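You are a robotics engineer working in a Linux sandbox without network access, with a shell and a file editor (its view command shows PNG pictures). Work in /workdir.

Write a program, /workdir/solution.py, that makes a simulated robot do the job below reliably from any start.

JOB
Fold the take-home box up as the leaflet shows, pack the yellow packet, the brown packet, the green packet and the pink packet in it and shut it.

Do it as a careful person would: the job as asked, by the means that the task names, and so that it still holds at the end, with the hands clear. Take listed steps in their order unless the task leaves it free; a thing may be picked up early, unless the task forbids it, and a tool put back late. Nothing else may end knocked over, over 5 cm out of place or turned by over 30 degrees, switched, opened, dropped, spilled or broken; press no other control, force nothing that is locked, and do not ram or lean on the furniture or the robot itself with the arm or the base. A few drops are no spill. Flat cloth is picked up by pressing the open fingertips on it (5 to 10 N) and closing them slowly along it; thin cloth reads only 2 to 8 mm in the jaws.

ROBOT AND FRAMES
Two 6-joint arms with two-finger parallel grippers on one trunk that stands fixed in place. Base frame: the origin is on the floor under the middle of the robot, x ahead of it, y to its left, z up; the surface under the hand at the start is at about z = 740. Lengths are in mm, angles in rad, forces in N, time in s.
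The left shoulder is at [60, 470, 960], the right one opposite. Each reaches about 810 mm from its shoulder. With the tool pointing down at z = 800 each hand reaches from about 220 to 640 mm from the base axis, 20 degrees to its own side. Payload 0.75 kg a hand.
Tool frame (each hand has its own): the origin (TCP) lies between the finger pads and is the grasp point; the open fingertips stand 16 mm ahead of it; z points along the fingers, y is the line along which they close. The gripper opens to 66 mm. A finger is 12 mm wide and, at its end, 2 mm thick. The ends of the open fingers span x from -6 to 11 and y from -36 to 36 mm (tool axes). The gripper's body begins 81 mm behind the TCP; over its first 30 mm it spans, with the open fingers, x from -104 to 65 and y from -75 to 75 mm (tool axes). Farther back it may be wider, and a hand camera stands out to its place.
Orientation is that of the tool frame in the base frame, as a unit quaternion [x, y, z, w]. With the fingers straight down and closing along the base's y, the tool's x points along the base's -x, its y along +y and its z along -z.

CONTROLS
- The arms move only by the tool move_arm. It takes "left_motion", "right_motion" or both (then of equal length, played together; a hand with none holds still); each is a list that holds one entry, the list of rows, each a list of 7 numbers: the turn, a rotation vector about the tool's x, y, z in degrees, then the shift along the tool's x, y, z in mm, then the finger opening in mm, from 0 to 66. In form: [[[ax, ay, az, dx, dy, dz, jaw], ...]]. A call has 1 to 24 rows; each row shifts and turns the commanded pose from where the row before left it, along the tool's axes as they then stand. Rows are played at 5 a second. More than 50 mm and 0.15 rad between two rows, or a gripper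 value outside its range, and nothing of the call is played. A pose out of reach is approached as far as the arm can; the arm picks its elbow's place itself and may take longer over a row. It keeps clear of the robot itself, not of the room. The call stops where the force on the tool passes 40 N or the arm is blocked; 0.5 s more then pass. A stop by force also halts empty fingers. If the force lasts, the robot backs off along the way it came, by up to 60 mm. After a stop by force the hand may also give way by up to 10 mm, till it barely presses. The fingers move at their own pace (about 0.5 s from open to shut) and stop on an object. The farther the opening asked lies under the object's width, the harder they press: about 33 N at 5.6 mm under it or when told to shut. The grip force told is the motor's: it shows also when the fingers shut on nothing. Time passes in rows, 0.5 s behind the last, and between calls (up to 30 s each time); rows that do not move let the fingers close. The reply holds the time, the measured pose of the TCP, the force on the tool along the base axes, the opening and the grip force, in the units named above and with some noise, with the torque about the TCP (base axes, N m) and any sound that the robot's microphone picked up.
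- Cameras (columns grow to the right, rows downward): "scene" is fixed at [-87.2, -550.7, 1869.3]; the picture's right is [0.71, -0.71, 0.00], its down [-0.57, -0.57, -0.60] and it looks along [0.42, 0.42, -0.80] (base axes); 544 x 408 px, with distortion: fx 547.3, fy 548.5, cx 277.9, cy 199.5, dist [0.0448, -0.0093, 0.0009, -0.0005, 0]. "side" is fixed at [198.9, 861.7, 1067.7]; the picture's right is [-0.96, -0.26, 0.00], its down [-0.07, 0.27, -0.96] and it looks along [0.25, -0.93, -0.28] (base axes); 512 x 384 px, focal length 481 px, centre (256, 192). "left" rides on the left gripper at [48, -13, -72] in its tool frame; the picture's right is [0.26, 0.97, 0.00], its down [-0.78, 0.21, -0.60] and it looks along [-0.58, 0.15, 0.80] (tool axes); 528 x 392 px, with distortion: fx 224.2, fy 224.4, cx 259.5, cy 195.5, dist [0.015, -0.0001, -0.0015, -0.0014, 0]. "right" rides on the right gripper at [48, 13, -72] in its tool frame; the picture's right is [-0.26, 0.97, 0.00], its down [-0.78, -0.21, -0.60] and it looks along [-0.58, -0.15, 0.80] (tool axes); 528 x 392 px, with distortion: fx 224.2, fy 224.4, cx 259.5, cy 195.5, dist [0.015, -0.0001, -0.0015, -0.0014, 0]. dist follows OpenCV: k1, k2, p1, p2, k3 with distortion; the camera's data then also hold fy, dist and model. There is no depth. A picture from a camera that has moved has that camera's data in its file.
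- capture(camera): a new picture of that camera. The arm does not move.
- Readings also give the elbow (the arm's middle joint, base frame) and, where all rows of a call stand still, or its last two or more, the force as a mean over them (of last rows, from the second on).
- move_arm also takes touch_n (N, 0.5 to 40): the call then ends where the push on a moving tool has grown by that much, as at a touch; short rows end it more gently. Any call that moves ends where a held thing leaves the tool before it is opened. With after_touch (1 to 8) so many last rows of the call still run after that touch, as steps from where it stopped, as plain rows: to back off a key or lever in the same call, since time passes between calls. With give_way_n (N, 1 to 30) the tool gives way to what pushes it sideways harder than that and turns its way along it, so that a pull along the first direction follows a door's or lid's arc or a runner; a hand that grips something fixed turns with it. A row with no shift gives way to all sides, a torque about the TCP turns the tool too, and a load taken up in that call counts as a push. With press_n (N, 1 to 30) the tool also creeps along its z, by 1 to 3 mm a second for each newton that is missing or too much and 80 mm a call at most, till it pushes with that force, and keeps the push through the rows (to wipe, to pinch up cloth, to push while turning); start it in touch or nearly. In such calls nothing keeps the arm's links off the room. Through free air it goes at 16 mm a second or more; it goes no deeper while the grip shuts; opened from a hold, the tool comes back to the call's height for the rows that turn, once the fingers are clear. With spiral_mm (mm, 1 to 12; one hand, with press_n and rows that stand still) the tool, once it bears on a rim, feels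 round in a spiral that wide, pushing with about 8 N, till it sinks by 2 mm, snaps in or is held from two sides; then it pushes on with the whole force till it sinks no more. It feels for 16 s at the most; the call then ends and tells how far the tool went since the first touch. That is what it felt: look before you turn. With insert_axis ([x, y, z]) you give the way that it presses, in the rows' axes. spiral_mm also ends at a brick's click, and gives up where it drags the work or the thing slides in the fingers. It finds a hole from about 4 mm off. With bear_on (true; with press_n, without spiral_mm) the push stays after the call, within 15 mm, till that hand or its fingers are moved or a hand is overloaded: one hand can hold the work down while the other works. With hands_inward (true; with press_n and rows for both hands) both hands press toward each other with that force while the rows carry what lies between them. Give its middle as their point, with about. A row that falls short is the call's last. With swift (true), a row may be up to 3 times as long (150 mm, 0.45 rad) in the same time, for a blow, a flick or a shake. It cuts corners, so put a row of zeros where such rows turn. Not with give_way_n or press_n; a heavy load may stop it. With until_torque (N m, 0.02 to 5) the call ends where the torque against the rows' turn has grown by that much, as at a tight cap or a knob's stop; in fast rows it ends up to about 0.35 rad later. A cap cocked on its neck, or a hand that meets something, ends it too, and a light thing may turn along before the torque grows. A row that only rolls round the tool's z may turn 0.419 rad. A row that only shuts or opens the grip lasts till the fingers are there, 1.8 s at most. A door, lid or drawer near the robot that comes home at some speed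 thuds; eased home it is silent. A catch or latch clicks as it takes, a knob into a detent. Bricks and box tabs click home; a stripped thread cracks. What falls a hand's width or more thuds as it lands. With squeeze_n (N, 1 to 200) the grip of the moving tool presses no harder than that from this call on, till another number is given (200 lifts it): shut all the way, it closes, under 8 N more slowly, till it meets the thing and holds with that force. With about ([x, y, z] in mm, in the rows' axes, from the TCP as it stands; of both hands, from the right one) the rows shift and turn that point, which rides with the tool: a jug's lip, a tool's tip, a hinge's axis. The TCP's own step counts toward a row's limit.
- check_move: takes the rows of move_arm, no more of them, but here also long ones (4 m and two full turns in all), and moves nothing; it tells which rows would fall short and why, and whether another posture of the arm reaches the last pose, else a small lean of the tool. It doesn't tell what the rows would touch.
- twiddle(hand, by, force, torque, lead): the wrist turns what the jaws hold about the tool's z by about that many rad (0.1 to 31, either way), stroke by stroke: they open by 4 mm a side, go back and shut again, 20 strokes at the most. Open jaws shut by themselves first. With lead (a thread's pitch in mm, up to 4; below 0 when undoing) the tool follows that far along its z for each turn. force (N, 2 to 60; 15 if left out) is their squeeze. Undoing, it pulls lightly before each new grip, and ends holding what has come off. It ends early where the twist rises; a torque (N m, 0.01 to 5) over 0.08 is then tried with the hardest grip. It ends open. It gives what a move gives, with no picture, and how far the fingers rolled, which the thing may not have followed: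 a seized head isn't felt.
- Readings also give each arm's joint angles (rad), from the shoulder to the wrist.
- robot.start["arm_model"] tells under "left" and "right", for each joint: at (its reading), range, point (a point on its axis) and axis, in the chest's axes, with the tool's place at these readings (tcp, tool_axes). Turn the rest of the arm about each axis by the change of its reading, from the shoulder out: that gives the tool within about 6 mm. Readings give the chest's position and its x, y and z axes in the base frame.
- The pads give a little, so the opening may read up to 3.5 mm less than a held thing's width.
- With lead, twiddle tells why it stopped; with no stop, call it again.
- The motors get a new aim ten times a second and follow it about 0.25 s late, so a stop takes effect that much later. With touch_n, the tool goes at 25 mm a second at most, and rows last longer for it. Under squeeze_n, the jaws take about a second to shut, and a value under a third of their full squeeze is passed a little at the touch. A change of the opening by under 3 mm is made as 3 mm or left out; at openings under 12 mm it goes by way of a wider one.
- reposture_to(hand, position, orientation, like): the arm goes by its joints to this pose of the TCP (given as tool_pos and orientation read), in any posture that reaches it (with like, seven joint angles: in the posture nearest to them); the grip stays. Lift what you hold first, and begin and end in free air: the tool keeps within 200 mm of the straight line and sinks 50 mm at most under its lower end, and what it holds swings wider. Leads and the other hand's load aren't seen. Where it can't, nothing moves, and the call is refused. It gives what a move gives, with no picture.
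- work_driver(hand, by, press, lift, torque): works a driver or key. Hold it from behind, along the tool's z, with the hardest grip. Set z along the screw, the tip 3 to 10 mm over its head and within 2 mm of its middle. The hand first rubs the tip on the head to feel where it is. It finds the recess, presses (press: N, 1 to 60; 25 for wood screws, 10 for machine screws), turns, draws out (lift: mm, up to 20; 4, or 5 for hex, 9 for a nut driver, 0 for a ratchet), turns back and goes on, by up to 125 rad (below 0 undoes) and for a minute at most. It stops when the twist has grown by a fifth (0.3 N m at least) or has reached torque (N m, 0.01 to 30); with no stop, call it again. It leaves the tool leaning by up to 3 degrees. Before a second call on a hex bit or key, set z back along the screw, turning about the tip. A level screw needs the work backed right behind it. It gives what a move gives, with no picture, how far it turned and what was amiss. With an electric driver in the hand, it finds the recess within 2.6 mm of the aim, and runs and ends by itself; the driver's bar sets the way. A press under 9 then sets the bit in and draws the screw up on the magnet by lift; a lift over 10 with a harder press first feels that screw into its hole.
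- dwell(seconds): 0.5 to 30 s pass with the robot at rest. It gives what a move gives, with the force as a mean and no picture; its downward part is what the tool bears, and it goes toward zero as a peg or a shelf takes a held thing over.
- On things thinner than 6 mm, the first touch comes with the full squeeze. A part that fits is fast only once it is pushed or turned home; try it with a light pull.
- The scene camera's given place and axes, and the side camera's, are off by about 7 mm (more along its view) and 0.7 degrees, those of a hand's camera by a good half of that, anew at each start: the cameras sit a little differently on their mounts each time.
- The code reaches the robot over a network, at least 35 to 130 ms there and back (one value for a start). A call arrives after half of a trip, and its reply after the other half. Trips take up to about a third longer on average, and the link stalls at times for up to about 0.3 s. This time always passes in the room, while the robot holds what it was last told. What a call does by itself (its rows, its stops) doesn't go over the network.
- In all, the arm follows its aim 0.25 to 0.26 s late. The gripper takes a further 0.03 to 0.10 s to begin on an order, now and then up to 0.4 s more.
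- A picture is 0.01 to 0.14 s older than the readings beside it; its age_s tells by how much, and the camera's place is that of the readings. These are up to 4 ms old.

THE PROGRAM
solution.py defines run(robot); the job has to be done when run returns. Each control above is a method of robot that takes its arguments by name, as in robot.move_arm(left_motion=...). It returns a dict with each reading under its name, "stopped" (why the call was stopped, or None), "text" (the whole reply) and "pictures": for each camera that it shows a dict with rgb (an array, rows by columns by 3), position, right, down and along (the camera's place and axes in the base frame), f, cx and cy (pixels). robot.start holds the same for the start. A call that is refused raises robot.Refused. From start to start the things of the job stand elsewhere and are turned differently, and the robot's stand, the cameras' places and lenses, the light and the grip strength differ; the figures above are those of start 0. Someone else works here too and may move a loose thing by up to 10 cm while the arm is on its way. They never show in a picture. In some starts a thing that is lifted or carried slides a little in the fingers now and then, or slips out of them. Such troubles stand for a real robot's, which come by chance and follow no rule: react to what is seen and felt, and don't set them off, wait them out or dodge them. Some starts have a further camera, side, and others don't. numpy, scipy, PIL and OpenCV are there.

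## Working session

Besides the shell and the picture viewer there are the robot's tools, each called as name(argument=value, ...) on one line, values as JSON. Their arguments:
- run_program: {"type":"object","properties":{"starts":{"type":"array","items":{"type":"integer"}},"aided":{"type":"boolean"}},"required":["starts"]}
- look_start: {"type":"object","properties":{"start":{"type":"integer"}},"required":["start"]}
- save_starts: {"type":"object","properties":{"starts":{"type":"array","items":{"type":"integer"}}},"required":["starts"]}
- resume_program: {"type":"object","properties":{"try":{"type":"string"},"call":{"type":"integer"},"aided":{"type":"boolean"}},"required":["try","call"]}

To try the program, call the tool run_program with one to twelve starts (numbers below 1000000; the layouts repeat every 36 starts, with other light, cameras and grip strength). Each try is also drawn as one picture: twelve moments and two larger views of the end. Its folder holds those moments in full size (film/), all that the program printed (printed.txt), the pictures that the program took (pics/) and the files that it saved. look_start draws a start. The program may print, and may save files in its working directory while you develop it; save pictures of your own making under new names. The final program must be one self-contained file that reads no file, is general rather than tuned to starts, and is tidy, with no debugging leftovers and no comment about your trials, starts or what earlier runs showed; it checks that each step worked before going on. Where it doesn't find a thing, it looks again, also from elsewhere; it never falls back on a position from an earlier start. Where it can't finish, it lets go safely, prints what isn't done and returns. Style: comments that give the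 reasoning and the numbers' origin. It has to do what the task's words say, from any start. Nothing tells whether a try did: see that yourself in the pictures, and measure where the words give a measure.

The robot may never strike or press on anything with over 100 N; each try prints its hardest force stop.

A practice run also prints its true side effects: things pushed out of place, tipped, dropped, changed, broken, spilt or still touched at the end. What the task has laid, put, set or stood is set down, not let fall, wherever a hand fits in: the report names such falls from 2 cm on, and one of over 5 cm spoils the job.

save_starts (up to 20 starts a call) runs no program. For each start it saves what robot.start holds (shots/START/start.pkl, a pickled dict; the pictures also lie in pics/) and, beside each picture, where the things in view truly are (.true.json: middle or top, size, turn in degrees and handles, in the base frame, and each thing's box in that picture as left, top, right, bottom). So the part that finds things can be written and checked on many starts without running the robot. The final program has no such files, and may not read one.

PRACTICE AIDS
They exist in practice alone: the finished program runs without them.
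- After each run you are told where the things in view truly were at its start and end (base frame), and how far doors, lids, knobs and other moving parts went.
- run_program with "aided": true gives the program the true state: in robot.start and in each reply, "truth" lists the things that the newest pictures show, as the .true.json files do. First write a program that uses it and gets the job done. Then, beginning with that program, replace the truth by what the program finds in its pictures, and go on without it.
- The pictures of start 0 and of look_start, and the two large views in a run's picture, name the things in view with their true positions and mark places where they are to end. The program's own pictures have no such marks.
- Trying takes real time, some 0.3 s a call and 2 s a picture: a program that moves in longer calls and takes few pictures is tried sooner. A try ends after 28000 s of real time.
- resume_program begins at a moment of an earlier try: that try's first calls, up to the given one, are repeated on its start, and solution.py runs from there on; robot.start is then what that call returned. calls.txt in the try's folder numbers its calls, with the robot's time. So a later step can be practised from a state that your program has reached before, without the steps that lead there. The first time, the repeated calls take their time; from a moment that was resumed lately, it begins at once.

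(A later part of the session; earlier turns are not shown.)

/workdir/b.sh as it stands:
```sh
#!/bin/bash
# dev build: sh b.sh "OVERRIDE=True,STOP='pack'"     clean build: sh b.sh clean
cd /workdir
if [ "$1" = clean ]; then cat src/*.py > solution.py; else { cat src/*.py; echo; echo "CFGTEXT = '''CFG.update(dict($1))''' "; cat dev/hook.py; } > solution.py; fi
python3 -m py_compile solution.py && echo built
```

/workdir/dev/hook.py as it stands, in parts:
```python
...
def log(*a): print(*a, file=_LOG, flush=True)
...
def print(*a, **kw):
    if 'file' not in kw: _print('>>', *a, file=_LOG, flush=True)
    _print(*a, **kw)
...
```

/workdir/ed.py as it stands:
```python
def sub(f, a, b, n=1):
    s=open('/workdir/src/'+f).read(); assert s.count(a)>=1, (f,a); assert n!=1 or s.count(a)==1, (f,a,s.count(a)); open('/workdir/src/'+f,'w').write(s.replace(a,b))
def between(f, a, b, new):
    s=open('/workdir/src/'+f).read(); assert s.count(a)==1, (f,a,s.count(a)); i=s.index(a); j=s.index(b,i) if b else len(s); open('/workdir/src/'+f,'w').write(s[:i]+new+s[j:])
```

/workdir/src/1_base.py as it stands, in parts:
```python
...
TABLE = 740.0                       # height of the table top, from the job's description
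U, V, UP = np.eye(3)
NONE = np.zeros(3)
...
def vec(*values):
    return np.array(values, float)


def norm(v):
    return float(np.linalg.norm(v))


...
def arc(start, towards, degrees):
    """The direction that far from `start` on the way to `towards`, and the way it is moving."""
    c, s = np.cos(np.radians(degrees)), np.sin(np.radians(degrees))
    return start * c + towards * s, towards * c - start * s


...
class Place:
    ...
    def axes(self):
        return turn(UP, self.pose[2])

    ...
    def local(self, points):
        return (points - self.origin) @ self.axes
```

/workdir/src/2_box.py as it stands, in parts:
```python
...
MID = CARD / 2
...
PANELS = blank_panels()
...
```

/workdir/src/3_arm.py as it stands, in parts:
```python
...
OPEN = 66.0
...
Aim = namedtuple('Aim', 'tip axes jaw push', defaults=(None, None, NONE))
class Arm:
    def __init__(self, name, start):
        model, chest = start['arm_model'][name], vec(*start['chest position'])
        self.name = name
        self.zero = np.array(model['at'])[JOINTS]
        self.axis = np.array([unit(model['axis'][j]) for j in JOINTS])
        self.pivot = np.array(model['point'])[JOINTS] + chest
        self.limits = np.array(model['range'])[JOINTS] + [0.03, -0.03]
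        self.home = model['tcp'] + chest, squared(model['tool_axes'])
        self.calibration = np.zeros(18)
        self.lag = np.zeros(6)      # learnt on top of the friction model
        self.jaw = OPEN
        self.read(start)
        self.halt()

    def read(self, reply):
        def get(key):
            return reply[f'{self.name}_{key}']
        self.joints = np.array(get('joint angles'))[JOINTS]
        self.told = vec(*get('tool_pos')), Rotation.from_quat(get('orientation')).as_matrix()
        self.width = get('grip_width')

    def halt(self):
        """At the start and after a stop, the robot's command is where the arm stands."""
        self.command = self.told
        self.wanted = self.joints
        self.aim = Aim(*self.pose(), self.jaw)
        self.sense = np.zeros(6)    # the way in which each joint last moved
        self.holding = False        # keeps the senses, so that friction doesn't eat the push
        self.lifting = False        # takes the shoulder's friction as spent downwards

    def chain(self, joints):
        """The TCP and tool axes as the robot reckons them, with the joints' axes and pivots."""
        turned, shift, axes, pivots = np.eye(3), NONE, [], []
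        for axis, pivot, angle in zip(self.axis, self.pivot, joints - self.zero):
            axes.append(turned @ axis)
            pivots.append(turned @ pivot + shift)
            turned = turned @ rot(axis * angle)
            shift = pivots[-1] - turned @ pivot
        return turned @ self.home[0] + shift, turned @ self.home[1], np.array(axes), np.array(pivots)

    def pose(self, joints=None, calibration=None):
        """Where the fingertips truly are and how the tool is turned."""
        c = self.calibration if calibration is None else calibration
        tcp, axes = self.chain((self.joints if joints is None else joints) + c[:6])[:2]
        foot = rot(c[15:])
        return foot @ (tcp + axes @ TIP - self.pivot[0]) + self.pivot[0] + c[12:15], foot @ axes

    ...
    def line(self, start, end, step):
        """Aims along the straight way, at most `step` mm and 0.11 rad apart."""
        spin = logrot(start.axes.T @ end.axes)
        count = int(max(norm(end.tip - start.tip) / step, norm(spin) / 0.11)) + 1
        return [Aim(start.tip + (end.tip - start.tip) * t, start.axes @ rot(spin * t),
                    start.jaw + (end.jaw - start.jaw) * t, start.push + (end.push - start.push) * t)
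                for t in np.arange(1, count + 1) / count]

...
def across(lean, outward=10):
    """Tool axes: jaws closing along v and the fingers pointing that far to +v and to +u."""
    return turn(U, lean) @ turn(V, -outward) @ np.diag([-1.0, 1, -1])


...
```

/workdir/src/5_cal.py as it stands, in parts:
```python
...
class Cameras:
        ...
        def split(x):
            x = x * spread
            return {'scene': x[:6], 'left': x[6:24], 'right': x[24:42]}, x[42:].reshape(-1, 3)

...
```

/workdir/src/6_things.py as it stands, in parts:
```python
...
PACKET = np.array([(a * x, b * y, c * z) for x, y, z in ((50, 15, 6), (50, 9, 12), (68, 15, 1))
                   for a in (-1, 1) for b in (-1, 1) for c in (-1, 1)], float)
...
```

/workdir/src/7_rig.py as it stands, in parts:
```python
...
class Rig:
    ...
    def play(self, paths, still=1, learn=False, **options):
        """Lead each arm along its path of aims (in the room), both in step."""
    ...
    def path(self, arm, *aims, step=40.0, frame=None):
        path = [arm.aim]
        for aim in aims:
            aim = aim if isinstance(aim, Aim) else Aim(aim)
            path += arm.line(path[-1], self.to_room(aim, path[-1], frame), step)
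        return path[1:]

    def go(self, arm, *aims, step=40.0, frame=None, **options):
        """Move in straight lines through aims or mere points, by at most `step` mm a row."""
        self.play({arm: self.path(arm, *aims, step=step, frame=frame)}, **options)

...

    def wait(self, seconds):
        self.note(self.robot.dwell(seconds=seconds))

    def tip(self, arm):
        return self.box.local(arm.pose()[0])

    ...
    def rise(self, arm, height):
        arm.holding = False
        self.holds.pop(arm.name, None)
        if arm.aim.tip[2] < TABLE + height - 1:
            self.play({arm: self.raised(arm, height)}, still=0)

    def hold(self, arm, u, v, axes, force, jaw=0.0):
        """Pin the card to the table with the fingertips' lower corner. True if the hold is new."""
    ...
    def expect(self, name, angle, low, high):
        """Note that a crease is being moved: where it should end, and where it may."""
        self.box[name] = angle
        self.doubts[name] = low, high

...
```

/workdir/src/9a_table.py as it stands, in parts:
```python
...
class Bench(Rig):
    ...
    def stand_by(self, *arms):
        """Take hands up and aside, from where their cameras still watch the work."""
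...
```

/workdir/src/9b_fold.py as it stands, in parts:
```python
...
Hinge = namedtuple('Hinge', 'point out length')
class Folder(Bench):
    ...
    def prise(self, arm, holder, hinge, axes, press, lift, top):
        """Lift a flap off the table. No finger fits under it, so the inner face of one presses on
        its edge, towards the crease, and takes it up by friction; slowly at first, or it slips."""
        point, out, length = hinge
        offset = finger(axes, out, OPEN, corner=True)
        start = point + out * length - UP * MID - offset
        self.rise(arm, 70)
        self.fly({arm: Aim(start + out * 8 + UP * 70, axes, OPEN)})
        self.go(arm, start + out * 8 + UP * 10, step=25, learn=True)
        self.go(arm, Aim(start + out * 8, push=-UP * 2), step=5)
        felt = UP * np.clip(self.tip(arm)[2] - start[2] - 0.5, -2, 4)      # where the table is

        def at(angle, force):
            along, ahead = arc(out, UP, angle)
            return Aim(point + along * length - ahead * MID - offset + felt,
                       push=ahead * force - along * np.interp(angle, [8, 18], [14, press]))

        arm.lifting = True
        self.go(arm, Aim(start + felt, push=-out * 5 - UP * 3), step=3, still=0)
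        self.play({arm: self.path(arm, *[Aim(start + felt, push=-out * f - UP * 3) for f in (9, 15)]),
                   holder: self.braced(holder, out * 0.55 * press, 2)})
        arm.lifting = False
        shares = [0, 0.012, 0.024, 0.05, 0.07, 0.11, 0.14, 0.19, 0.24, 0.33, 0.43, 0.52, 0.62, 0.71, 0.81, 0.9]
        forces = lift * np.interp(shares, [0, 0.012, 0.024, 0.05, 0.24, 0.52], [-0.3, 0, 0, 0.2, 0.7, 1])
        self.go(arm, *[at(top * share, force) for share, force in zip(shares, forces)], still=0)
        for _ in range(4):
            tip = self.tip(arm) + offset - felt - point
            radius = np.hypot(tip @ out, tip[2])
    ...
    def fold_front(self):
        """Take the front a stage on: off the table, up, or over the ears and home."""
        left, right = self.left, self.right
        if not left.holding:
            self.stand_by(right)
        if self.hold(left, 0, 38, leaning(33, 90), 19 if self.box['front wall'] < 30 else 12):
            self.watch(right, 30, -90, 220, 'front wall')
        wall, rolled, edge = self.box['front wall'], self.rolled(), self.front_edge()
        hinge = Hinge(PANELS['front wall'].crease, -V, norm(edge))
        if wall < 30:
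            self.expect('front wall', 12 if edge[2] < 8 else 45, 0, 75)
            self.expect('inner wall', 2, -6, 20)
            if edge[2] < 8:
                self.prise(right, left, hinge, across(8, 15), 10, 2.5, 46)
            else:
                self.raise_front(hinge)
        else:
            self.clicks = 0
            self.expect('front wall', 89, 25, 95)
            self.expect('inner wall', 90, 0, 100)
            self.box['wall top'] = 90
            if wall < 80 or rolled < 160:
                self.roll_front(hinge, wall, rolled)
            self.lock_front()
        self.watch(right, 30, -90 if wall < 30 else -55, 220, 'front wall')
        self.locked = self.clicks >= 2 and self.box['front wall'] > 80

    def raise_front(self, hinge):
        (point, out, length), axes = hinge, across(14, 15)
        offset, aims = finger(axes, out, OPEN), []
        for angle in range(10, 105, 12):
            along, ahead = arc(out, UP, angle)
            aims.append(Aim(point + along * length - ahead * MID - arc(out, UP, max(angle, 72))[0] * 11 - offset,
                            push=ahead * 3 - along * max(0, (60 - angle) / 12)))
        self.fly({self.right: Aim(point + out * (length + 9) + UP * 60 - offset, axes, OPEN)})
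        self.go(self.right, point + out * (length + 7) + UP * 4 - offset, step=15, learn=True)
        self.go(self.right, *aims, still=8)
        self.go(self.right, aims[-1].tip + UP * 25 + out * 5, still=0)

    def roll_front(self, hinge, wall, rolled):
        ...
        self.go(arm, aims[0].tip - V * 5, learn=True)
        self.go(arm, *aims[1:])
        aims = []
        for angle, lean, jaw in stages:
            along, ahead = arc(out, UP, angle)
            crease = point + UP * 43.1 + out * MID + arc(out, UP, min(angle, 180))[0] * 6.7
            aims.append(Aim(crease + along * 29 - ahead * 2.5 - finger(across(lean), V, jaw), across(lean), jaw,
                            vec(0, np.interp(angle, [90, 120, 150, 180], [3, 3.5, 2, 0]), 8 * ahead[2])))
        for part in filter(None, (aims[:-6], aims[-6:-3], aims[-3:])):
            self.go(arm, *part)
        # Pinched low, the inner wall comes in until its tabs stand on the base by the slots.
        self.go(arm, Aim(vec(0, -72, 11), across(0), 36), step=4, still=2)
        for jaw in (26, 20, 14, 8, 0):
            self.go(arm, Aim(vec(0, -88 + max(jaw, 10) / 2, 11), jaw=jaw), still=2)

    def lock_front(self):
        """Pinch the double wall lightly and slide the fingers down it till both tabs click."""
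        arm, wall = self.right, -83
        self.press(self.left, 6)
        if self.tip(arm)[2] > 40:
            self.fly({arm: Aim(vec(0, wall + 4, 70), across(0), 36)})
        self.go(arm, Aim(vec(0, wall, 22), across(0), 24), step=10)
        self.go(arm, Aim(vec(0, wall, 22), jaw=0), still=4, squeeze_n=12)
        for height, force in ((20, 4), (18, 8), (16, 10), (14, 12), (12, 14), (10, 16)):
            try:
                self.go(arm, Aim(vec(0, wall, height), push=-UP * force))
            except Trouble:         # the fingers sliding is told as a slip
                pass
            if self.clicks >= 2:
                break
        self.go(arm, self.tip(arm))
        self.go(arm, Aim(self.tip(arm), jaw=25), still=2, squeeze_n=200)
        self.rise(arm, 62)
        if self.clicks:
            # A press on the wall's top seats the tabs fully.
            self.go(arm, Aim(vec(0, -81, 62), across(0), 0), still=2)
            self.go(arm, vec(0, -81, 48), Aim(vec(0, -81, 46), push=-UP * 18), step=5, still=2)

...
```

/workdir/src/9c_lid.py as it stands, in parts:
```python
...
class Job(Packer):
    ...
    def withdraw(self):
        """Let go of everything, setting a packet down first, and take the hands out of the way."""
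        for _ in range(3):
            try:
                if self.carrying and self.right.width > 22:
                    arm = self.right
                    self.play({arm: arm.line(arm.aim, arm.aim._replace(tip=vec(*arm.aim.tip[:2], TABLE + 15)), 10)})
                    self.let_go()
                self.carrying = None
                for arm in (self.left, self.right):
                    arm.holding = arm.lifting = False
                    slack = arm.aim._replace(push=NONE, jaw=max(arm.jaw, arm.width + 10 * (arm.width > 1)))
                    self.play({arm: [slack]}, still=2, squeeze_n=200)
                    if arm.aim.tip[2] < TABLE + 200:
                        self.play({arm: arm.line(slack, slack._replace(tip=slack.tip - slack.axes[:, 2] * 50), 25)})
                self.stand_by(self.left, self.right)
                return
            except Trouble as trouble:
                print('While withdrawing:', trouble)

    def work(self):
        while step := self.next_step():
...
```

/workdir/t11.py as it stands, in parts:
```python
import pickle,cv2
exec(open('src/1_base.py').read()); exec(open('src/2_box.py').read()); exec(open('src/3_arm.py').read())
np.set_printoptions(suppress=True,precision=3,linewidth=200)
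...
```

resume_program(try="052_start7", call=213, aided=true)

```text
start 7: the program ran to its end; ended at 415 s after 49 calls; force stops 0; side effects: take home box is still touched; picture: runs/054_start7/film.png
truly, at the start (base frame, mm): take-home box middle [417.0, 167.0, 742.0], turned -12.0 degrees; packet middle [335.0, -136.0, 752.0], turned -76.0 degrees; take-home box inside top [418.0, 169.0, 743.0], turned -12.0 degrees; packet middle [462.0, -149.0, 752.0], turned 65.0 degrees; packet middle [558.0, -37.0, 752.0], turned 87.0 degrees; packet middle [603.0, -203.0, 752.0], turned 3.0 degrees; take-home box left front ear middle [284.0, 83.0, 742.0], turned to -0.0 degrees (shut 90.0, open 0.0); take-home box left side middle [307.0, 191.0, 742.0], turned to -0.0 degrees (shut 90.0, open 0.0); take-home box front wall middle [395.0, 61.0, 742.0], turned to -0.0 degrees (shut 90.0, open 0.0); take-home box inner wall middle [385.0, 13.0, 742.0], turned to 0.0 degrees (shut 90.0, open 0.0); take-home box wall top middle [390.0, 37.0, 742.0], turned to 0.0 degrees (shut 90.0, open 0.0); take-home box left back ear middle [329.0, 296.0, 742.0], turned to 0.0 degrees (shut 90.0, open 0.0); take-home box right front ear middle [505.0, 36.0, 742.0], turned to -0.0 degrees (shut 90.0, open 0.0); take-home box back wall middle [440.0, 273.0, 742.0], turned to -0.1 degrees (shut 90.0, open 0.0); take-home box right side middle [528.0, 144.0, 742.0], turned to -0.0 degrees (shut 90.0, open 0.0); take-home box left lid wing middle [360.0, 398.0, 741.0], turned to 0.0 degrees (shut 90.0, open 0.0)
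truly, at the end (base frame, mm): take-home box middle [371.0, 5.0, 741.0], turned -2.0 degrees; packet middle [612.0, -137.0, 752.0], turned 15.0 degrees; take-home box inside top [371.0, 7.0, 743.0], turned -2.0 degrees; packet middle [441.0, -218.0, 752.0], turned -166.0 degrees; packet middle [558.0, -37.0, 752.0], turned 87.0 degrees; packet middle [603.0, -203.0, 752.0], turned 3.0 degrees; take-home box inner wall middle [365.0, -153.0, 742.0], turned to -0.3 degrees (shut 90.0, open 0.0); take-home box wall top middle [366.0, -128.0, 742.0], turned to -0.3 degrees (shut 90.0, open 0.0); take-home box back wall middle [374.0, 113.0, 741.0], turned to 0.2 degrees (shut 90.0, open 0.0); take-home box front wall middle [367.0, -103.0, 742.0], turned to 0.7 degrees (shut 90.0, open 0.0); take-home box left back ear middle [306.0, 92.0, 763.0], turned to 85.7 degrees (shut 90.0, open 0.0); take-home box right back ear middle [442.0, 88.0, 764.0], turned to 84.7 degrees (shut 90.0, open 0.0); take-home box left side middle [279.0, 8.0, 763.0], turned to 88.6 degrees (shut 90.0, open 0.0); take-home box right side middle [463.0, 2.0, 763.0], turned to 86.3 degrees (shut 90.0, open 0.0); take-home box right front ear middle [433.0, -83.0, 765.0], turned to 85.1 degrees (shut 90.0, open 0.0); take-home box left front ear middle [303.0, -78.0, 764.0], turned to 85.2 degrees (shut 90.0, open 0.0)
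truly, parts that move: take-home box left front ear turns from 90 (shut) to 0 (open) degrees: -0 at the start, -0 to 85.3 on the way, 85.2 at the end; take-home box left side turns from 90 (shut) to 0 (open) degrees: -0 at the start, -0 to 88.7 on the way, 88.6 at the end; take-home box front wall turns from 90 (shut) to 0 (open) degrees: -0 at the start, -0 to 1.9 on the way, 0.7 at the end; take-home box inner wall turns from 90 (shut) to 0 (open) degrees: 0 at the start, -0.3 to 8.7 on the way, -0.3 at the end; take-home box wall top turns from 90 (shut) to 0 (open) degrees: 0 at the start, -0.3 to 8.6 on the way, -0.3 at the end; take-home box left back ear turns from 90 (shut) to 0 (open) degrees: 0 at the start, 0 to 85.8 on the way, 85.7 at the end; take-home box right front ear turns from 90 (shut) to 0 (open) degrees: -0 at the start, -0 to 85.1 on the way, 85.1 at the end; take-home box back wall turns from 90 (shut) to 0 (open) degrees: -0.1 at the start, -0.1 to 0.2 on the way, 0.2 at the end
STOPPED by hook
calls 262 t415 steps 14 last: fold the near front ear in | T[371 5 -2] ns=89 nfe=85 nbe=86 fs=86 ffe=85 fbe=85
```

```bash
cd /workdir && grep -E "TRIAL|FLAT|REAL|prise|trial:1[458]" runs/054_start7/log.txt | cut -c1-200| sed -E 's/(ns|nfe|nbe|fs|ffe|fbe)=[0-9]+\?? ?//g'
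```

```text
   224  359 trial:14             L[-1 34 5]d[-1 1 -1]F[3 -3 20]w0 R[3 -143 3]d[-2 0 -1]F[-3 -9 4]w64 T[369 2 -3] 
   225  360 trial:15             L[-0 35 5]d[-1 2 -1]F[-0 6 24]w0 R[3 -141 3]d[-2 3 -1]F[-4 -22 6]w66 T[369 2 -3] 
   226  363 trial:18             L[-1 35 5]d[-1 2 -1]F[-0 8 24]w0 R[4 -140 14]d[-1 3 -4]F[-2 -19 -2]w66 T[370 3 -3] fw=2 wt=5 iw=5
TRIAL N 15 z0 -1.1 z1 -2.7 13.7/8.1/11.0
FLAT 0.0
FLAT 0.0
   234  373 trial:14             L[-1 36 4]d[-1 2 -1]F[3 -4 19]w0 R[3 -141 3]d[-1 3 -1]F[-3 -7 4]w66 T[370 3 -3] 
   235  374 trial:15             L[-1 37 5]d[-1 3 -1]F[2 7 22]w0 R[3 -140 2]d[-2 3 -1]F[-3 -19 6]w66 T[370 4 -3] 
   236  376 trial:18             L[-1 36 5]d[-1 3 -1]F[-0 9 25]w0 R[4 -138 15]d[-1 5 -3]F[-3 -18 -2]w66 T[370 4 -2] wt=8 iw=7
TRIAL N 15 z0 -1.8 z1 -3.4 14.0/9.3/11.9
FLAT 0.0
FLAT 0.0
   244  386 trial:14             L[-1 37 4]d[-2 4 -1]F[1 -3 19]w0 R[4 -140 4]d[-1 4 -1]F[-2 -5 1]w66 T[370 5 -2] 
   245  388 trial:15             L[-1 37 5]d[-1 3 -1]F[3 6 21]w0 R[5 -139 5]d[0 5 0]F[-3 -17 3]w66 T[370 5 -2] 
   246  389 trial:18             L[-1 37 4]d[-2 4 -1]F[2 6 22]w0 R[5 -136 20]d[1 6 2]F[-1 -16 -2]w66 T[370 5 -2] fw=1 wt=9 iw=9
TRIAL N 15 z0 -0.5 z1 -0.8 14.0/14.6/14.6
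FLAT 0.0
FLAT 0.0
   255  403 prise:1531           L[-1 34 5]d[-0 4 -1]F[0 2 20]w0 R[4 -151 77]d[-0 1 2]F[2 1 2]w66 T[370 5 -2] 
   256  404 prise:1532           L[-1 34 5]d[-0 4 -1]F[-1 1 19]w0 R[5 -152 17]d[1 0 1]F[1 1 2]w66 T[370 5 -2] 
   257  406 prise:1533           L[-0 34 6]d[-0 4 -0]F[1 2 21]w0 R[5 -153 5]d[1 -1 -1]F[1 1 2]w66 T[370 5 -2] 
   258  407 prise:1542           L[-1 34 4]d[-0 4 -1]F[-0 2 21]w0 R[3 -143 3]d[-2 1 -2]F[-2 -9 3]w66 T[370 5 -2] 
   259  409 prise:1543           L[-1 34 5]d[-1 4 -1]F[-0 9 23]w0 R[2 -142 3]d[-2 2 -1]F[-3 -21 4]w66 T[370 5 -2] 
   260  412 prise:1548           L[-1 35 5]d[-1 4 -1]F[1 6 21]w0 R[-2 -112 63]d[-7 10 -1]F[1 -0 -3]w66 T[371 5 -2] 
   261  414 prise:1557           L[-0 34 5]d[0 4 -0]F[1 6 20]w0 R[-3 -111 63]d[-7 11 -1]F[1 0 -2]w66 T[371 5 -2] 
   262  415 prise:1558           L[-0 34 5]d[-0 4 -1]F[1 2 23]w0 R[4 -156 41]d[-1 -2 -5]F[1 1 1]w66 T[371 5 -2] 
REAL 0.6
```

```bash
cd /workdir && cat ed.py && python3 - <<'E'
from ed import sub, between
# --- stops: a holder keeps its aim; sliding fingers are tolerated on request
between('3_arm.py','    def halt(self):','    def chain(','''    def halt(self):
        """At the start and after a stop, the robot's command is where the arm stands."""
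        self.command = self.told
        self.lifting = False        # takes the shoulder's friction as spent downwards
        if not self.holding or norm(self.pose()[0] - self.aim.tip) > 10:
            self.wanted = self.joints
            self.aim = Aim(*self.pose(), self.jaw)
            self.sense = np.zeros(6)        # the way in which each joint last moved
            self.holding = False

''')
sub('3_arm.py','''        self.jaw = OPEN
        self.read(start)''','''        self.jaw = OPEN
        self.holding = False        # keeps the senses, so that friction doesn't eat the push
        self.read(start)''')
sub('7_rig.py','''    def wait(self, seconds):''','''    def slide(self, arm, aim, **options):
        """Go to an aim with the fingers sliding on what they hold. The robot takes that for a slip
        and stops both arms, so both are told their aims again."""
        paths = {arm: self.path(arm, aim)}
        for _ in range(3):
            try:
                return self.play(paths, **options)
            except Trouble as trouble:
                if 'left the tool' not in str(trouble):
                    raise
                paths = {each: paths.get(each, [each.aim])[-1:] for each in (self.left, self.right)}

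    def wait(self, seconds):''')
# --- prise: a firmer touch
sub('9b_fold.py','''Aim(start + out * 8, push=-UP * 2), step=5)
        felt = UP * np.clip(self.tip(arm)[2] - start[2] - 0.5, -2, 4)      # where the table is
''','''Aim(start + out * 8, push=-UP * 6), step=5)
        felt = UP * np.clip(self.tip(arm)[2] - start[2], -4, 4)      # where the table is
''')
sub('9b_fold.py',"push=-out * 5 - UP * 3), step=3","push=-out * 6 - UP * 4), step=3")
sub('9b_fold.py',"push=-out * f - UP * 3) for f in (9, 15)","push=-out * f - UP * 4) for f in (10, 15)")
sub('9b_fold.py','''            if edge[2] < 8:
                self.prise(right, left, hinge, across(8, 15), 10, 2.5, 46)
            else:
                self.raise_front(hinge)
''','''            if edge[2] < 8:     # pressed on its edge, the front curls at its two weak creases
                self.prise(right, left, Hinge(PANELS['wall top'].crease, -V, 46.6), across(8, 8), 9, 3.5, 52)
            else:
                self.raise_front(hinge)
''')
sub('9b_fold.py',"""            self.expect('front wall', 12 if edge[2] < 8 else 45, 0, 75)
            self.expect('inner wall', 2, -6, 20)
""","""            self.expect('front wall', 2 if edge[2] < 8 else 45, 0, 75)
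            self.expect('inner wall', 8, -3, 30)
            self.box['wall top'] = 8
""")
sub('9b_fold.py',"arc(out, UP, max(angle, 72))[0] * 11 - offset,","face * np.interp(angle, [10, 60], [11, 20]) - offset,")
sub('9b_fold.py',"""            along, ahead = arc(out, UP, angle)
            aims.append(Aim(point + along * length - ahead * MID - face""","""            (along, ahead), face = arc(out, UP, angle), arc(out, UP, max(angle, 72))[0]
            aims.append(Aim(point + along * length - ahead * MID - face""")
sub('9b_fold.py',"""        for part in filter(None, (aims[:-6], aims[-6:-3], aims[-3:])):
            self.go(arm, *part)
""","""        if rolled >= 55:    # the jaws are quicker than the arm, and mustn't shove the box
            self.go(arm, self.box.local(arm.aim.tip) + out * 4, aims[0], step=3)
        for part in filter(None, (aims[:-6], aims[-6:-3], aims[-3:])):
            self.go(arm, *part)
""")
sub('9b_fold.py',"self.go(arm, Aim(vec(0, -88 + max(jaw, 10) / 2, 11), jaw=jaw), still=2)","self.slide(arm, Aim(vec(0, -88 + max(jaw, 10) / 2, 11), jaw=jaw), still=2)")
sub('9b_fold.py',"""            try:
                self.go(arm, Aim(vec(0, wall, height), push=-UP * force))
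            except Trouble:         # the fingers sliding is told as a slip
                pass
""","""            self.slide(arm, Aim(vec(0, wall, height), push=-UP * force))
""")
sub('9b_fold.py',"""        self.go(arm, self.tip(arm))
""","""        self.slide(arm, Aim(self.tip(arm)))
""")
between('9c_lid.py',"                self.carrying = None\n                for arm in","                self.stand_by(self.left, self.right)\n                return",'''                self.carrying = None
                # A hand that pins the box goes last, so that the other one doesn't drag it along.
                worker, holder = sorted((self.left, self.right), key=lambda arm: arm.holding)
                if holder.holding:
                    self.play({holder: [holder.aim._replace(push=-UP * 10)]})
                for arm in (worker, holder):
                    arm.holding = False
                    slack = arm.aim._replace(push=NONE, jaw=max(arm.jaw, arm.width + 10 * (arm.width > 1)))
                    self.play({arm: [slack]}, still=2, squeeze_n=200)
                    if arm.aim.tip[2] < TABLE + 200:
                        self.play({arm: arm.line(slack, slack._replace(tip=slack.tip - slack.axes[:, 2] * 50), 25)})
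                        self.rise(arm, 110)
''')
E
sed -n '/def fold_front/,/def shift/p' src/9b_fold.py | head -50; echo "for k in NAMES[7:]: job.box[k]=0" > dev/pre3.py; sh b.sh "RUN='052_start7',CALL=213,PRE='pre3',MAX=6"
```

```text
def sub(f, a, b, n=1):
    s=open('/workdir/src/'+f).read(); assert s.count(a)>=1, (f,a); assert n!=1 or s.count(a)==1, (f,a,s.count(a)); open('/workdir/src/'+f,'w').write(s.replace(a,b))
def between(f, a, b, new):
    s=open('/workdir/src/'+f).read(); assert s.count(a)==1, (f,a,s.count(a)); i=s.index(a); j=s.index(b,i) if b else len(s); open('/workdir/src/'+f,'w').write(s[:i]+new+s[j:])
    def fold_front(self):
        """Take the front a stage on: off the table, up, or over the ears and home."""
        left, right = self.left, self.right
        if not left.holding:
            self.stand_by(right)
        if self.hold(left, 0, 38, leaning(33, 90), 19 if self.box['front wall'] < 30 else 12):
            self.watch(right, 30, -90, 220, 'front wall')
        wall, rolled, edge = self.box['front wall'], self.rolled(), self.front_edge()
        hinge = Hinge(PANELS['front wall'].crease, -V, norm(edge))
        if wall < 30:
            self.expect('front wall', 2 if edge[2] < 8 else 45, 0, 75)
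            self.expect('inner wall', 8, -3, 30)
            self.box['wall top'] = 8
            if edge[2] < 8:     # pressed on its edge, the front curls at its two weak creases
                self.prise(right, left, Hinge(PANELS['wall top'].crease, -V, 46.6), across(8, 8), 9, 3.5, 52)
            else:
                self.raise_front(hinge)
        else:
            self.clicks = 0
            self.expect('front wall', 89, 25, 95)
            self.expect('inner wall', 90, 0, 100)
            self.box['wall top'] = 90
            if wall < 80 or rolled < 160:
                self.roll_front(hinge, wall, rolled)
            self.lock_front()
        self.watch(right, 30, -90 if wall < 30 else -55, 220, 'front wall')
        self.locked = self.clicks >= 2 and self.box['front wall'] > 80

    def raise_front(self, hinge):
        (point, out, length), axes = hinge, across(14, 15)
        offset, aims = finger(axes, out, OPEN), []
        for angle in range(10, 105, 12):
            (along, ahead), face = arc(out, UP, angle), arc(out, UP, max(angle, 72))[0]
            aims.append(Aim(point + along * length - ahead * MID - face * np.interp(angle, [10, 60], [11, 20]) - offset,
                            push=ahead * 3 - along * max(0, (60 - angle) / 12)))
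        self.fly({self.right: Aim(point + out * (length + 9) + UP * 60 - offset, axes, OPEN)})
        self.go(self.right, point + out * (length + 7) + UP * 4 - offset, step=15, learn=True)
        self.go(self.right, *aims, still=8)
        self.go(self.right, aims[-1].tip + UP * 25 + out * 5, still=0)

    def roll_front(self, hinge, wall, rolled):
        """Stand the front up against the ears and roll its upper part down behind them: the inner
        finger turns it over while the outer one keeps the wall upright."""
        arm, (point, out, length), axes = self.right, hinge, across(42)
        # The inner wall's angle from flat, the hand's lean, and the opening that keeps the outer
        # finger at the wall.
        stages = [(90, 42, 43), (105, 42, 43), (120, 42, 43), (135, 42, 43), (150, 36, 46), (165, 28, 45),
                  (180, 20, 42), (195, 14, 39), (210, 8, 35), (225, 4, 31)]
        if rolled < 55:     # still straight enough for the inner finger to push it up near its edge
            jaw, side, radius, first = 43, V, length - 11, wall - 15
built
```

resume_program(try="052_start7", call=213, aided=true)

```text
start 7: the program ran to its end; ended at 663 s after 203 calls; force stops 0; side effects: take home box lid is still touched; picture: runs/055_start7/film.png
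truly, at the start (base frame, mm): take-home box middle [417.0, 167.0, 742.0], turned -12.0 degrees; packet middle [335.0, -136.0, 752.0], turned -76.0 degrees; take-home box inside top [418.0, 169.0, 743.0], turned -12.0 degrees; packet middle [462.0, -149.0, 752.0], turned 65.0 degrees; packet middle [558.0, -37.0, 752.0], turned 87.0 degrees; packet middle [603.0, -203.0, 752.0], turned 3.0 degrees; take-home box left front ear middle [284.0, 83.0, 742.0], turned to -0.0 degrees (shut 90.0, open 0.0); take-home box left side middle [307.0, 191.0, 742.0], turned to -0.0 degrees (shut 90.0, open 0.0); take-home box front wall middle [395.0, 61.0, 742.0], turned to -0.0 degrees (shut 90.0, open 0.0); take-home box inner wall middle [385.0, 13.0, 742.0], turned to 0.0 degrees (shut 90.0, open 0.0); take-home box wall top middle [390.0, 37.0, 742.0], turned to 0.0 degrees (shut 90.0, open 0.0); take-home box left back ear middle [329.0, 296.0, 742.0], turned to 0.0 degrees (shut 90.0, open 0.0); take-home box right front ear middle [505.0, 36.0, 742.0], turned to -0.0 degrees (shut 90.0, open 0.0); take-home box back wall middle [440.0, 273.0, 742.0], turned to -0.1 degrees (shut 90.0, open 0.0); take-home box right side middle [528.0, 144.0, 742.0], turned to -0.0 degrees (shut 90.0, open 0.0); take-home box left lid wing middle [360.0, 398.0, 741.0], turned to 0.0 degrees (shut 90.0, open 0.0)
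truly, at the end (base frame, mm): take-home box middle [359.0, -72.0, 742.0], turned 1.0 degrees; packet middle [612.0, -137.0, 752.0], turned 15.0 degrees; packet middle [441.0, -218.0, 752.0], turned -166.0 degrees; packet middle [558.0, -37.0, 752.0], turned 87.0 degrees; packet middle [603.0, -203.0, 752.0], turned 3.0 degrees; take-home box lid middle [355.0, 139.0, 741.0], turned to 0.1 degrees (shut 90.0, open 0.0); take-home box back wall middle [357.0, 36.0, 741.0], turned to -0.1 degrees (shut 90.0, open 0.0); take-home box right lid wing middle [442.0, 143.0, 758.0], turned to 88.7 degrees (shut 90.0, open 0.0); take-home box left lid wing middle [251.0, 140.0, 742.0], turned to 0.2 degrees (shut 90.0, open 0.0); take-home box lid flap middle [353.0, 237.0, 741.0], turned to 0.1 degrees (shut 90.0, open 0.0); take-home box right back ear middle [424.0, 14.0, 763.0], turned to 84.5 degrees (shut 90.0, open 0.0); take-home box left back ear middle [290.0, 11.0, 763.0], turned to 85.5 degrees (shut 90.0, open 0.0); take-home box right side middle [450.0, -71.0, 763.0], turned to 90.2 degrees (shut 90.0, open 0.0); take-home box left side middle [267.0, -74.0, 763.0], turned to 89.8 degrees (shut 90.0, open 0.0); take-home box inner wall middle [360.0, -152.0, 765.0], turned to 98.4 degrees (shut 90.0, open 0.0); take-home box wall top middle [360.0, -156.0, 785.0], turned to 80.5 degrees (shut 90.0, open 0.0)
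truly, parts that move: take-home box left front ear turns from 90 (shut) to 0 (open) degrees: -0 at the start, -0 to 90.4 on the way, 89.6 at the end; take-home box left side turns from 90 (shut) to 0 (open) degrees: -0 at the start, -0 to 90.1 on the way, 89.8 at the end; take-home box front wall turns from 90 (shut) to 0 (open) degrees: -0 at the start, -0 to 90.6 on the way, 89.4 at the end; take-home box inner wall turns from 90 (shut) to 0 (open) degrees: 0 at the start, 0 to 109.7 on the way, 98.4 at the end; take-home box wall top turns from 90 (shut) to 0 (open) degrees: 0 at the start, 0 to 97.7 on the way, 80.5 at the end; take-home box left back ear turns from 90 (shut) to 0 (open) degrees: 0 at the start, 0 to 85.8 on the way, 85.5 at the end; take-home box right front ear turns from 90 (shut) to 0 (open) degrees: -0 at the start, -0 to 90.4 on the way, 89.6 at the end; take-home box back wall turns from 90 (shut) to 0 (open) degrees: -0.1 at the start, -0.3 to 0.7 on the way, -0.1 at the end
too many
STOPPED by hook
calls 416 t662 steps 28 last: fold the near wing up | T[359 -72 1] ns=90 nfe=90 nbe=86 fs=90 ffe=90 fbe=84 fw=89 wt=80 iw=98 fwg=89
```

```bash
cd /workdir && cat > lg.py <<'E'
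import sys,re
# lg.py RUN [from to] : compact log; without range only STEP/LOOK/notes
run=sys.argv[1]; rng=[int(x) for x in sys.argv[2:4]]; prev={}; n=0; pose=''; arms={}
for l in open(f'/workdir/runs/{run}/log.txt'):
    l=l.rstrip(); m=re.match(r'\s+(\d+)\s+(\d+) (\S+)\s+(.*)',l)
    k=re.match(r'\s*(?:STEP call|LOOK|PACKET|!!|GAP|MISS) (\d+)',l)
    if k: n=int(k[1])
    if m:
        n=int(m[1]); rest=m[4]; a,_,t=rest.partition('T[')
        p=re.match(r'[^\]]*\](/\d+)?',t); ps='T['+p[0] if p else ''
        vals=dict(re.findall(r'(\w+)=(-?\d+)',t)); ch=' '.join(f'{k}={v}' for k,v in vals.items() if abs(int(v)-int(prev.get(k,0)))>=2); 
        for k,v in vals.items():
            if abs(int(v)-int(prev.get(k,0)))>=2: prev[k]=v
        out=[]
        for x in re.findall(r'[LR]\[.*?w\d+',a):
            v=[int(q) for q in re.findall(r'-?\d+',x)]; o=arms.get(x[0])
            if o is None or max(abs(i-j) for i,j in zip(v[:3],o[:3]))>2 or max(abs(i-j) for i,j in zip(v[6:],o[6:]))>4: out.append(x.replace('-0','0')); arms[x[0]]=v
        l=f'{n} t{m[2]} {m[3]} '+' '.join(out)+' '+(ps if ps!=pose else '')+' '+ch; pose=ps
        if not rng: continue
    elif 'LOOK' in l:
        h,_,t=l.partition('err'); e,_,t=t.partition(']')
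        its=t.split(); key=[x for x in its if '*' in x or '=' not in x or abs(int(re.match(r'\w+=(-?\d+)',x)[1])-int(arms.get(x.split('=')[0],0)))>=4]
        for x in key:
            if '=' in x: arms[x.split('=')[0]]=re.match(r'\w+=(-?\d+)',x)[1]
        l=re.sub(r' cpu\S+','',h)+'err'+e+'] '+' '.join(key)
    elif l.startswith('STEP'): l=l.partition('|')[0]
    elif '!!' in l: l=l[:130]
    elif 'PACKET' in l and not rng: continue
    if not rng or rng[0]<=n<=rng[1]: print(l[:220])
E
python3 lg.py 055_start7; python3 lg.py 055_start7 214 300
```

```text
STEP call 213 t345 fold the front wall 
  LOOK 220 q=0.81 [371.6 -0.6 -3.1] err[1.6 -1.6 -0.3] ns=88 nfe=85 nbe=86 fs=88 ffe=85 fbe=84
  LOOK 234 q=0.82 [371.8 0.7 -2.9] err[1.8 -1.3 -0.1] wt=11(18)* iw=11(6)
STEP call 234 t373 fold the front wall 
  LOOK 241 q=0.79 [371.4 1.1 -2.8] err[2.4 -1.9 -0.0] fw=35 wt=12(20)* iw=13(6)*
STEP call 241 t388 fold the front wall 
     !! 250 stopped in row 3 (right hand): the held thing left the tool; the commanded pose is now the measured one ['stopped in r
  LOOK 271 q=0.86 [367.5 -0.1 -3.9] err[1.5 -1.1 -0.1] fw=51 wt=51(56) iw=51(45)
STEP call 271 t433 fold the front wall 
     !! 281 stopped in row 3 (right hand): the held thing left the tool; the commanded pose is now the measured one ['stopped in r
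     !! 293 None ['heard: click, click']
  LOOK 302 q=0.68 [366.8 1.2 -4.0] err[0.8 -0.8 -0.2] fw=88 wt=95(80)* iw=95(98)
STEP call 302 t482 slide the tray into reach 
  LOOK 314 q=0.74 [361.3 -69.0 -0.1] err[0.3 -1.0 -0.4] ns=92 wt=96(80)*
STEP call 314 t504 fold the far wing up 
  LOOK 320 q=0.68 [360.9 -70.6 -0.2] err[-0.1 -1.6 -0.5] 
  LOOK 332 q=0.70 [361.1 -72.7 0.2] err[0.1 -1.7 -0.5] fwg=24(17)*
STEP call 332 t529 fold the far wing up 
  LOOK 344 q=0.72 [361.2 -73.7 0.7] err[0.2 -1.7 -0.3] fwg=86(89)
STEP call 344 t548 fold the near wing up 
     !! 346 None ["left hand out of reach, approached as far as the arm can: row 3 (row 3: the arm would meet the robot's body; sh
     GAP 347 (6.4, 'cam', 'rail', 2)
     !! 347 None ["left hand out of reach, approached as far as the arm can: row 2 (row 2: the arm would meet the robot's body; sh
     GAP 348 (5.9, 'cam', 'rail', 0)
     GAP 349 (2.2, 'cam', 'rail', 0)
     GAP 350 (6.6, 'cam', 'rail', 0)
  LOOK 356 q=0.76 [360.6 -73.5 0.7] err[0.6 -1.5 -0.2] 
STEP call 356 t567 fold the near wing up 
     !! 358 None ["left hand out of reach, approached as far as the arm can: row 3 (row 3: the arm would meet the robot's body; sh
     GAP 359 (5.8, 'cam', 'rail', 2)
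     !! 359 None ["left hand out of reach, approached as far as the arm can: row 2 (row 2: the arm would meet the robot's body; sh
     GAP 360 (5.0, 'cam', 'rail', 0)
     GAP 361 (1.8, 'cam', 'rail', 0)
     GAP 362 (5.6, 'cam', 'rail', 0)
  LOOK 368 q=0.75 [360.7 -73.3 0.7] err[0.7 -1.3 -0.2] 
STEP call 368 t586 fold the near wing up 
     GAP 371 (6.4, 'cam', 'rail', 2)
     !! 371 None ["left hand out of reach, approached as far as the arm can: row 2 (row 2: the arm would meet the robot's body; sh
     GAP 372 (4.9, 'cam', 'rail', 0)
     GAP 373 (1.9, 'cam', 'rail', 0)
     GAP 374 (5.6, 'cam', 'rail', 0)
  LOOK 380 q=0.73 [359.8 -73.9 0.8] err[0.8 -0.9 -0.2] fw=92?
STEP call 380 t605 fold the near wing up 
     GAP 382 (9.7, 'cam', 'rail', 2)
     !! 382 None ["left hand out of reach, approached as far as the arm can: row 3 (row 3: the arm would meet the robot's body; sh
     GAP 383 (6.2, 'cam', 'rail', 2)
     !! 383 None ["left hand out of reach, approached as far as the arm can: row 2 (row 2: the arm would meet the robot's body; sh
     GAP 384 (5.9, 'cam', 'rail', 0)
     GAP 385 (1.1, 'cam', 'rail', 0)
     GAP 386 (6.2, 'cam', 'rail', 0)
  LOOK 392 q=0.73 [359.8 -73.6 0.8] err[0.8 -1.6 -0.2] 
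STEP call 392 t624 fold the near wing up 
     GAP 395 (5.5, 'cam', 'rail', 2)
     !! 395 None ["left hand out of reach, approached as far as the arm can: row 2 (row 2: the arm would meet the robot's body; sh
     GAP 396 (5.0, 'cam', 'rail', 0)
     GAP 397 (1.0, 'cam', 'rail', 0)
     GAP 398 (5.9, 'cam', 'rail', 0)
  LOOK 404 q=0.72 [359.5 -73.8 0.8] err[0.5 -1.8 -0.1] 
STEP call 404 t643 fold the near wing up 
     GAP 407 (6.6, 'cam', 'rail', 2)
     !! 407 None ["left hand out of reach, approached as far as the arm can: row 2 (row 2: the arm would meet the robot's body; sh
     GAP 408 (5.9, 'cam', 'rail', 0)
     GAP 409 (0.7, 'cam', 'rail', 0)
     GAP 410 (5.6, 'cam', 'rail', 0)
  LOOK 416 q=0.72 [359.4 -73.8 0.8] err[0.4 -1.8 -0.1] 
STEP call 416 t662 fold the near wing up 
>> too many
>> STOPPED by hook
>> calls 416 t662 steps 28 last: fold the near wing up | T[359 -72 1] ns=90 nfe=90 nbe=86 fs=90 ffe=90 fbe=84 fw=89 wt=80 iw=98 fwg=89
214 t346 hold:1074 L[2 42 24]d[3 0 -1]F[3 -2 -2]w0 R[-2 -162 130]d[-1 3 0]F[3 2 -1]w64 T[370 1 -3] ns=89 nfe=85 nbe=86 fs=86 ffe=85 fbe=85
215 t347 hold:1075 L[3 33 32]d[3 -1 1]F[0 1 -2]w0  
216 t348 hold:1076 L[-1 34 15]d[-1 0 -3]F[0 -1 2]w0  
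217 t350 hold:1077 L[-1 34 5]d[-1 0 0]F[2 -3 20]w0  
218 t351 watch:1292 R[-1 -138 116]d[-1 1 1]F[-3 -3 2]w64  
  LOOK 220 q=0.81 [371.6 -0.6 -3.1] err[1.6 -1.6 -0.3] ns=88 nfe=85 nbe=86 fs=88 ffe=85 fbe=84
221 t355 prise:1545 R[7 -154 75]d[2 -2 -1]F[-1 -2 1]w64  
222 t357 prise:1546 R[6 -152 17]d[1 0 2]F[1 1 3]w64 T[369 1 -3] 
223 t358 prise:1547 R[2 -155 0]d[-2 -3 -5]F[1 0 7]w64  
224 t359 prise:1556 R[4 -143 1]d[-1 1 0]F[-6 -12 9]w65  
225 t361 prise:1557 L[-1 35 5]d[-1 1 -1]F[-1 5 22]w0 R[4 -142 1]d[-1 2 0]F[-7 -24 12]w66 T[370 2 -3] 
226 t364 prise:1562 R[4 -136 27]d[-1 -6 -9]F[-2 -14 0]w66  fw=6 wt=12 iw=11
227 t365 prise:1570 R[5 -129 35]d[0 -2 -3]F[-1 -10 1]w66  fw=2 wt=27 iw=19
228 t366 prise:1570 R[4 -118 40]d[-1 9 2]F[1 -4 0]w64  fw=6 wt=40 iw=17
229 t368 prise:1571   
230 t369 prise:1572 L[-2 35 4]d[-2 2 -1]F[2 -2 20]w0 R[6 -153 44]d[1 0 -1]F[2 4 -2]w64  wt=18 iw=6
231 t370 watch:1291 R[4 -155 72]d[-1 -1 -3]F[0 -1 -3]w64  
232 t373 watch:1292 R[2 -138 113]d[2 1 -2]F[3 4 -1]w64  
  LOOK 234 q=0.82 [371.8 0.7 -2.9] err[1.8 -1.3 -0.1] wt=11(18)* iw=11(6)
STEP call 234 t373 fold the front wall 
235 t378 raise_front:1758 R[-1 -153 71]d[-1 -1 1]F[1 1 2]w64 T[370 3 -3] 
236 t380 raise_front:1759 R[1 -152 12]d[1 -2 -2]F[-2 -3 2]w64  
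237 t384 raise_front:1760 R[1 -48 80]d[1 3 3]F[-2 -7 2]w64  nfe=88 ffe=87 fw=70 wt=41 iw=15
238 t384 raise_front:1761 R[0 -57 97]d[0 -1 -6]F[2 4 -2]w64  nfe=86 fw=39 wt=20 iw=6
239 t388 watch:1292 R[1 -138 113]d[1 1 -1]F[3 3 -1]w64 T[369 3 -3] ffe=85 fw=34
  LOOK 241 q=0.79 [371.4 1.1 -2.8] err[2.4 -1.9 -0.0] fw=35 wt=12(20)* iw=13(6)*
STEP call 241 t388 fold the front wall 
242 t390 press:1084   
243 t394 roll_front:1780 R[1 -189 107]d[1 1 2]F[5 3 -2]w44  
244 t396 roll_front:1781 R[2 -180 13]d[2 1 3]F[-1 -2 2]w44  
245 t397 roll_front:1782 R[-2 -105 64]d[-2 1 0]F[-2 -5 3]w44  nfe=88 ffe=87 fw=73 wt=30 iw=10
246 t399 roll_front:1792 L[-1 34 5]d[-2 2 -1]F[0 1 15]w0 R[-3 -82 54]d[-3 -2 -4]F[-2 -3 4]w44  ffe=89 fw=85 wt=40 iw=14
247 t401 roll_front:1792 R[-4 -78 32]d[-4 -6 -8]F[-3 -4 5]w42  fs=89 wt=89 iw=16
248 t403 roll_front:1792 R[-4 -76 23]d[-4 -2 -2]F[-5 -3 7]w31  nfe=90 fw=88 wt=97 iw=38
249 t405 roll_front:1794 R[-1 -72 13]d[-1 0 2]F[-2 -3 6]w34  iw=43
     !! 250 stopped in row 3 (right hand): the held thing left the tool; the commanded pose is now the measured one ['stopped in r
250 t406 slide:1044 L[-1 33 5]d[-2 1 0]F[1 1 1]w0 R[-1 -75 12]d[-1 0 1]F[-2 -2 3]w25 T[370 3 -3] iw=55
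251 t408 slide:1044 L[-1 33 5]d[-2 1 -1]F[3 -6 12]w0 R[-1 -76 11]d[-1 -1 0]F[4 9 1]w28  
252 t410 slide:1044 R[-3 -77 11]d[-3 1 0]F[3 10 -4]w22 T[369 2 -3] iw=61
253 t411 slide:1044  T[367 2 -3] wt=90 iw=72
254 t413 slide:1044 L[-4 32 4]d[-5 0 -1]F[3 -7 10]w0 R[-5 -79 12]d[-5 4 1]F[2 10 8]w18 T[367 1 -3] wt=87 iw=76
255 t414 slide:1044 R[-5 -80 11]d[-5 3 0]F[-3 4 6]w18  wt=85 iw=78
256 t415 press:1084   
257 t416 lock_front:1804 R[-3 -81 24]d[-3 2 2]F[1 7 -3]w24  wt=82 iw=67
258 t418 lock_front:1805 R[-3 -82 24]d[-3 1 2]F[-4 2 4]w15  wt=85 iw=79
259 t419 slide:1044 R[-3 -82 23]d[-3 1 3]F[-1 5 17]w15  
260 t420 slide:1044 L[-3 33 5]d[-4 1 -1]F[1 -1 7]w0  
261 t421 slide:1044 R[-3 -82 23]d[-3 1 7]F[-6 -3 18]w15  
262 t422 slide:1044   
263 t424 slide:1044 R[-2 -82 20]d[-2 1 8]F[-6 -1 22]w15  
264 t425 slide:1044   
265 t426 slide:1044 L[-4 32 5]d[-4 0 0]F[-1 -2 12]w0 R[-3 -81 21]d[-2 0 2]F[0 4 -6]w16 T[366 1 -3] 
266 t427 lock_front:1811 L[-4 32 5]d[-5 0 0]F[0 -3 7]w0 R[-4 -82 21]d[-1 -1 0]F[0 1 3]w26  wt=83 iw=70
267 t428 lock_front:1812 R[-9 -84 57]d[-6 -3 -5]F[-1 0 -2]w26  nfe=87 ffe=87 fw=51 wt=56 iw=45
268 t429 watch:1291 R[-7 -86 70]d[-4 -5 -5]F[-1 0 -2]w26  
269 t433 watch:1292 R[-3 -107 113]d[-3 -3 -2]F[4 4 -2]w66 T[366 1 -4] 
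  LOOK 271 q=0.86 [367.5 -0.1 -3.9] err[1.5 -1.1 -0.1] fw=51 wt=51(56) iw=51(45)
STEP call 271 t433 fold the front wall 
272 t436 press:1084 L[-1 34 5]d[-5 0 -1]F[2 -5 11]w0 R[3 -106 113]d[-3 -3 -2]F[3 3 -2]w66  
273 t440 roll_front:1780 R[-2 -110 103]d[-2 0 -2]F[3 3 -3]w66  
274 t442 roll_front:1781 R[0 -100 37]d[0 0 1]F[-3 -3 2]w66  
275 t444 roll_front:1782 L[-1 35 4]d[-4 1 -1]F[0 0 16]w0 R[-2 -65 57]d[-2 0 -1]F[-4 -10 4]w66 T[366 1 -3] nfe=90 ffe=90 fw=91
276 t446 roll_front:1790 R[-1 -80 45]d[-1 -3 -7]F[-2 -4 2]w46 T[366 2 -3] nfe=88 ffe=88 fw=73
277 t448 roll_front:1792 R[-2 -78 33]d[-2 -6 -7]F[-3 -5 2]w42  fw=69 wt=68 iw=51
278 t450 roll_front:1792 R[0 -76 23]d[0 -2 -2]F[-3 -3 2]w32  fw=85 wt=77 iw=61
279 t452 roll_front:1794 R[4 -71 15]d[4 1 4]F[-3 -6 4]w35  wt=79
280 t453 slide:1044 R[3 -76 11]d[3 -1 0]F[1 2 3]w25  nfe=90 ffe=90 fw=88 wt=88 iw=66
     !! 281 stopped in row 3 (right hand): the held thing left the tool; the commanded pose is now the measured one ['stopped in r
281 t455 slide:1044 L[0 34 6]d[-4 1 0]F[1 -1 2]w0 R[3 -78 12]d[3 0 1]F[-2 -3 1]w17  wt=84 iw=80
282 t456 slide:1044 L[0 34 5]d[-4 1 0]F[-1 -2 11]w0 T[366 2 -4] 
283 t457 slide:1044 R[3 -78 13]d[3 3 2]F[4 7 -4]w16  wt=82 iw=84
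284 t459 slide:1044   wt=72 iw=101
285 t460 slide:1044 R[3 -81 13]d[3 2 2]F[5 6 -5]w10  fw=90 wt=70 iw=107
286 t462 press:1084   iw=110
287 t463 lock_front:1804 R[2 -81 24]d[2 2 2]F[0 -1 -3]w24  iw=108
288 t464 lock_front:1805 R[2 -82 23]d[2 1 1]F[-1 -1 0]w9  
289 t466 slide:1044 L[-1 34 5]d[-4 1 0]F[2 -2 5]w0 R[2 -82 23]d[2 1 3]F[0 0 15]w9  
290 t467 slide:1044   
291 t468 slide:1044   
292 t469 slide:1044   
     !! 293 None ['heard: click, click']
293 t470 slide:1044 R[3 -82 14]d[3 1 2]F[-1 1 14]w9  wt=81 iw=100
294 t471 slide:1044 L[-1 34 5]d[-4 1 0]F[0 2 14]w0 R[3 -82 16]d[0 0 2]F[-2 -3 -6]w9 T[366 2 -4]/1 
295 t473 lock_front:1811 L[-1 35 5]d[-4 1 0]F[0 -2 9]w0 R[4 -82 16]d[1 0 1]F[0 -1 0]w25 T[366 2 -4] iw=98
296 t474 lock_front:1812 R[4 -81 63]d[2 1 1]F[-1 1 -3]w25  
297 t475 lock_front:1815 R[2 -79 63]d[2 2 1]F[0 -1 0]w0  
298 t477 lock_front:1816 R[1 -83 43]d[1 -2 -3]F[3 3 18]w0  
299 t478 watch:1291 R[3 -81 74]d[3 0 -1]F[-1 -1 -2]w0  
300 t482 watch:1292 R[1 -104 114]d[1 0 0]F[3 4 -1]w66  
```

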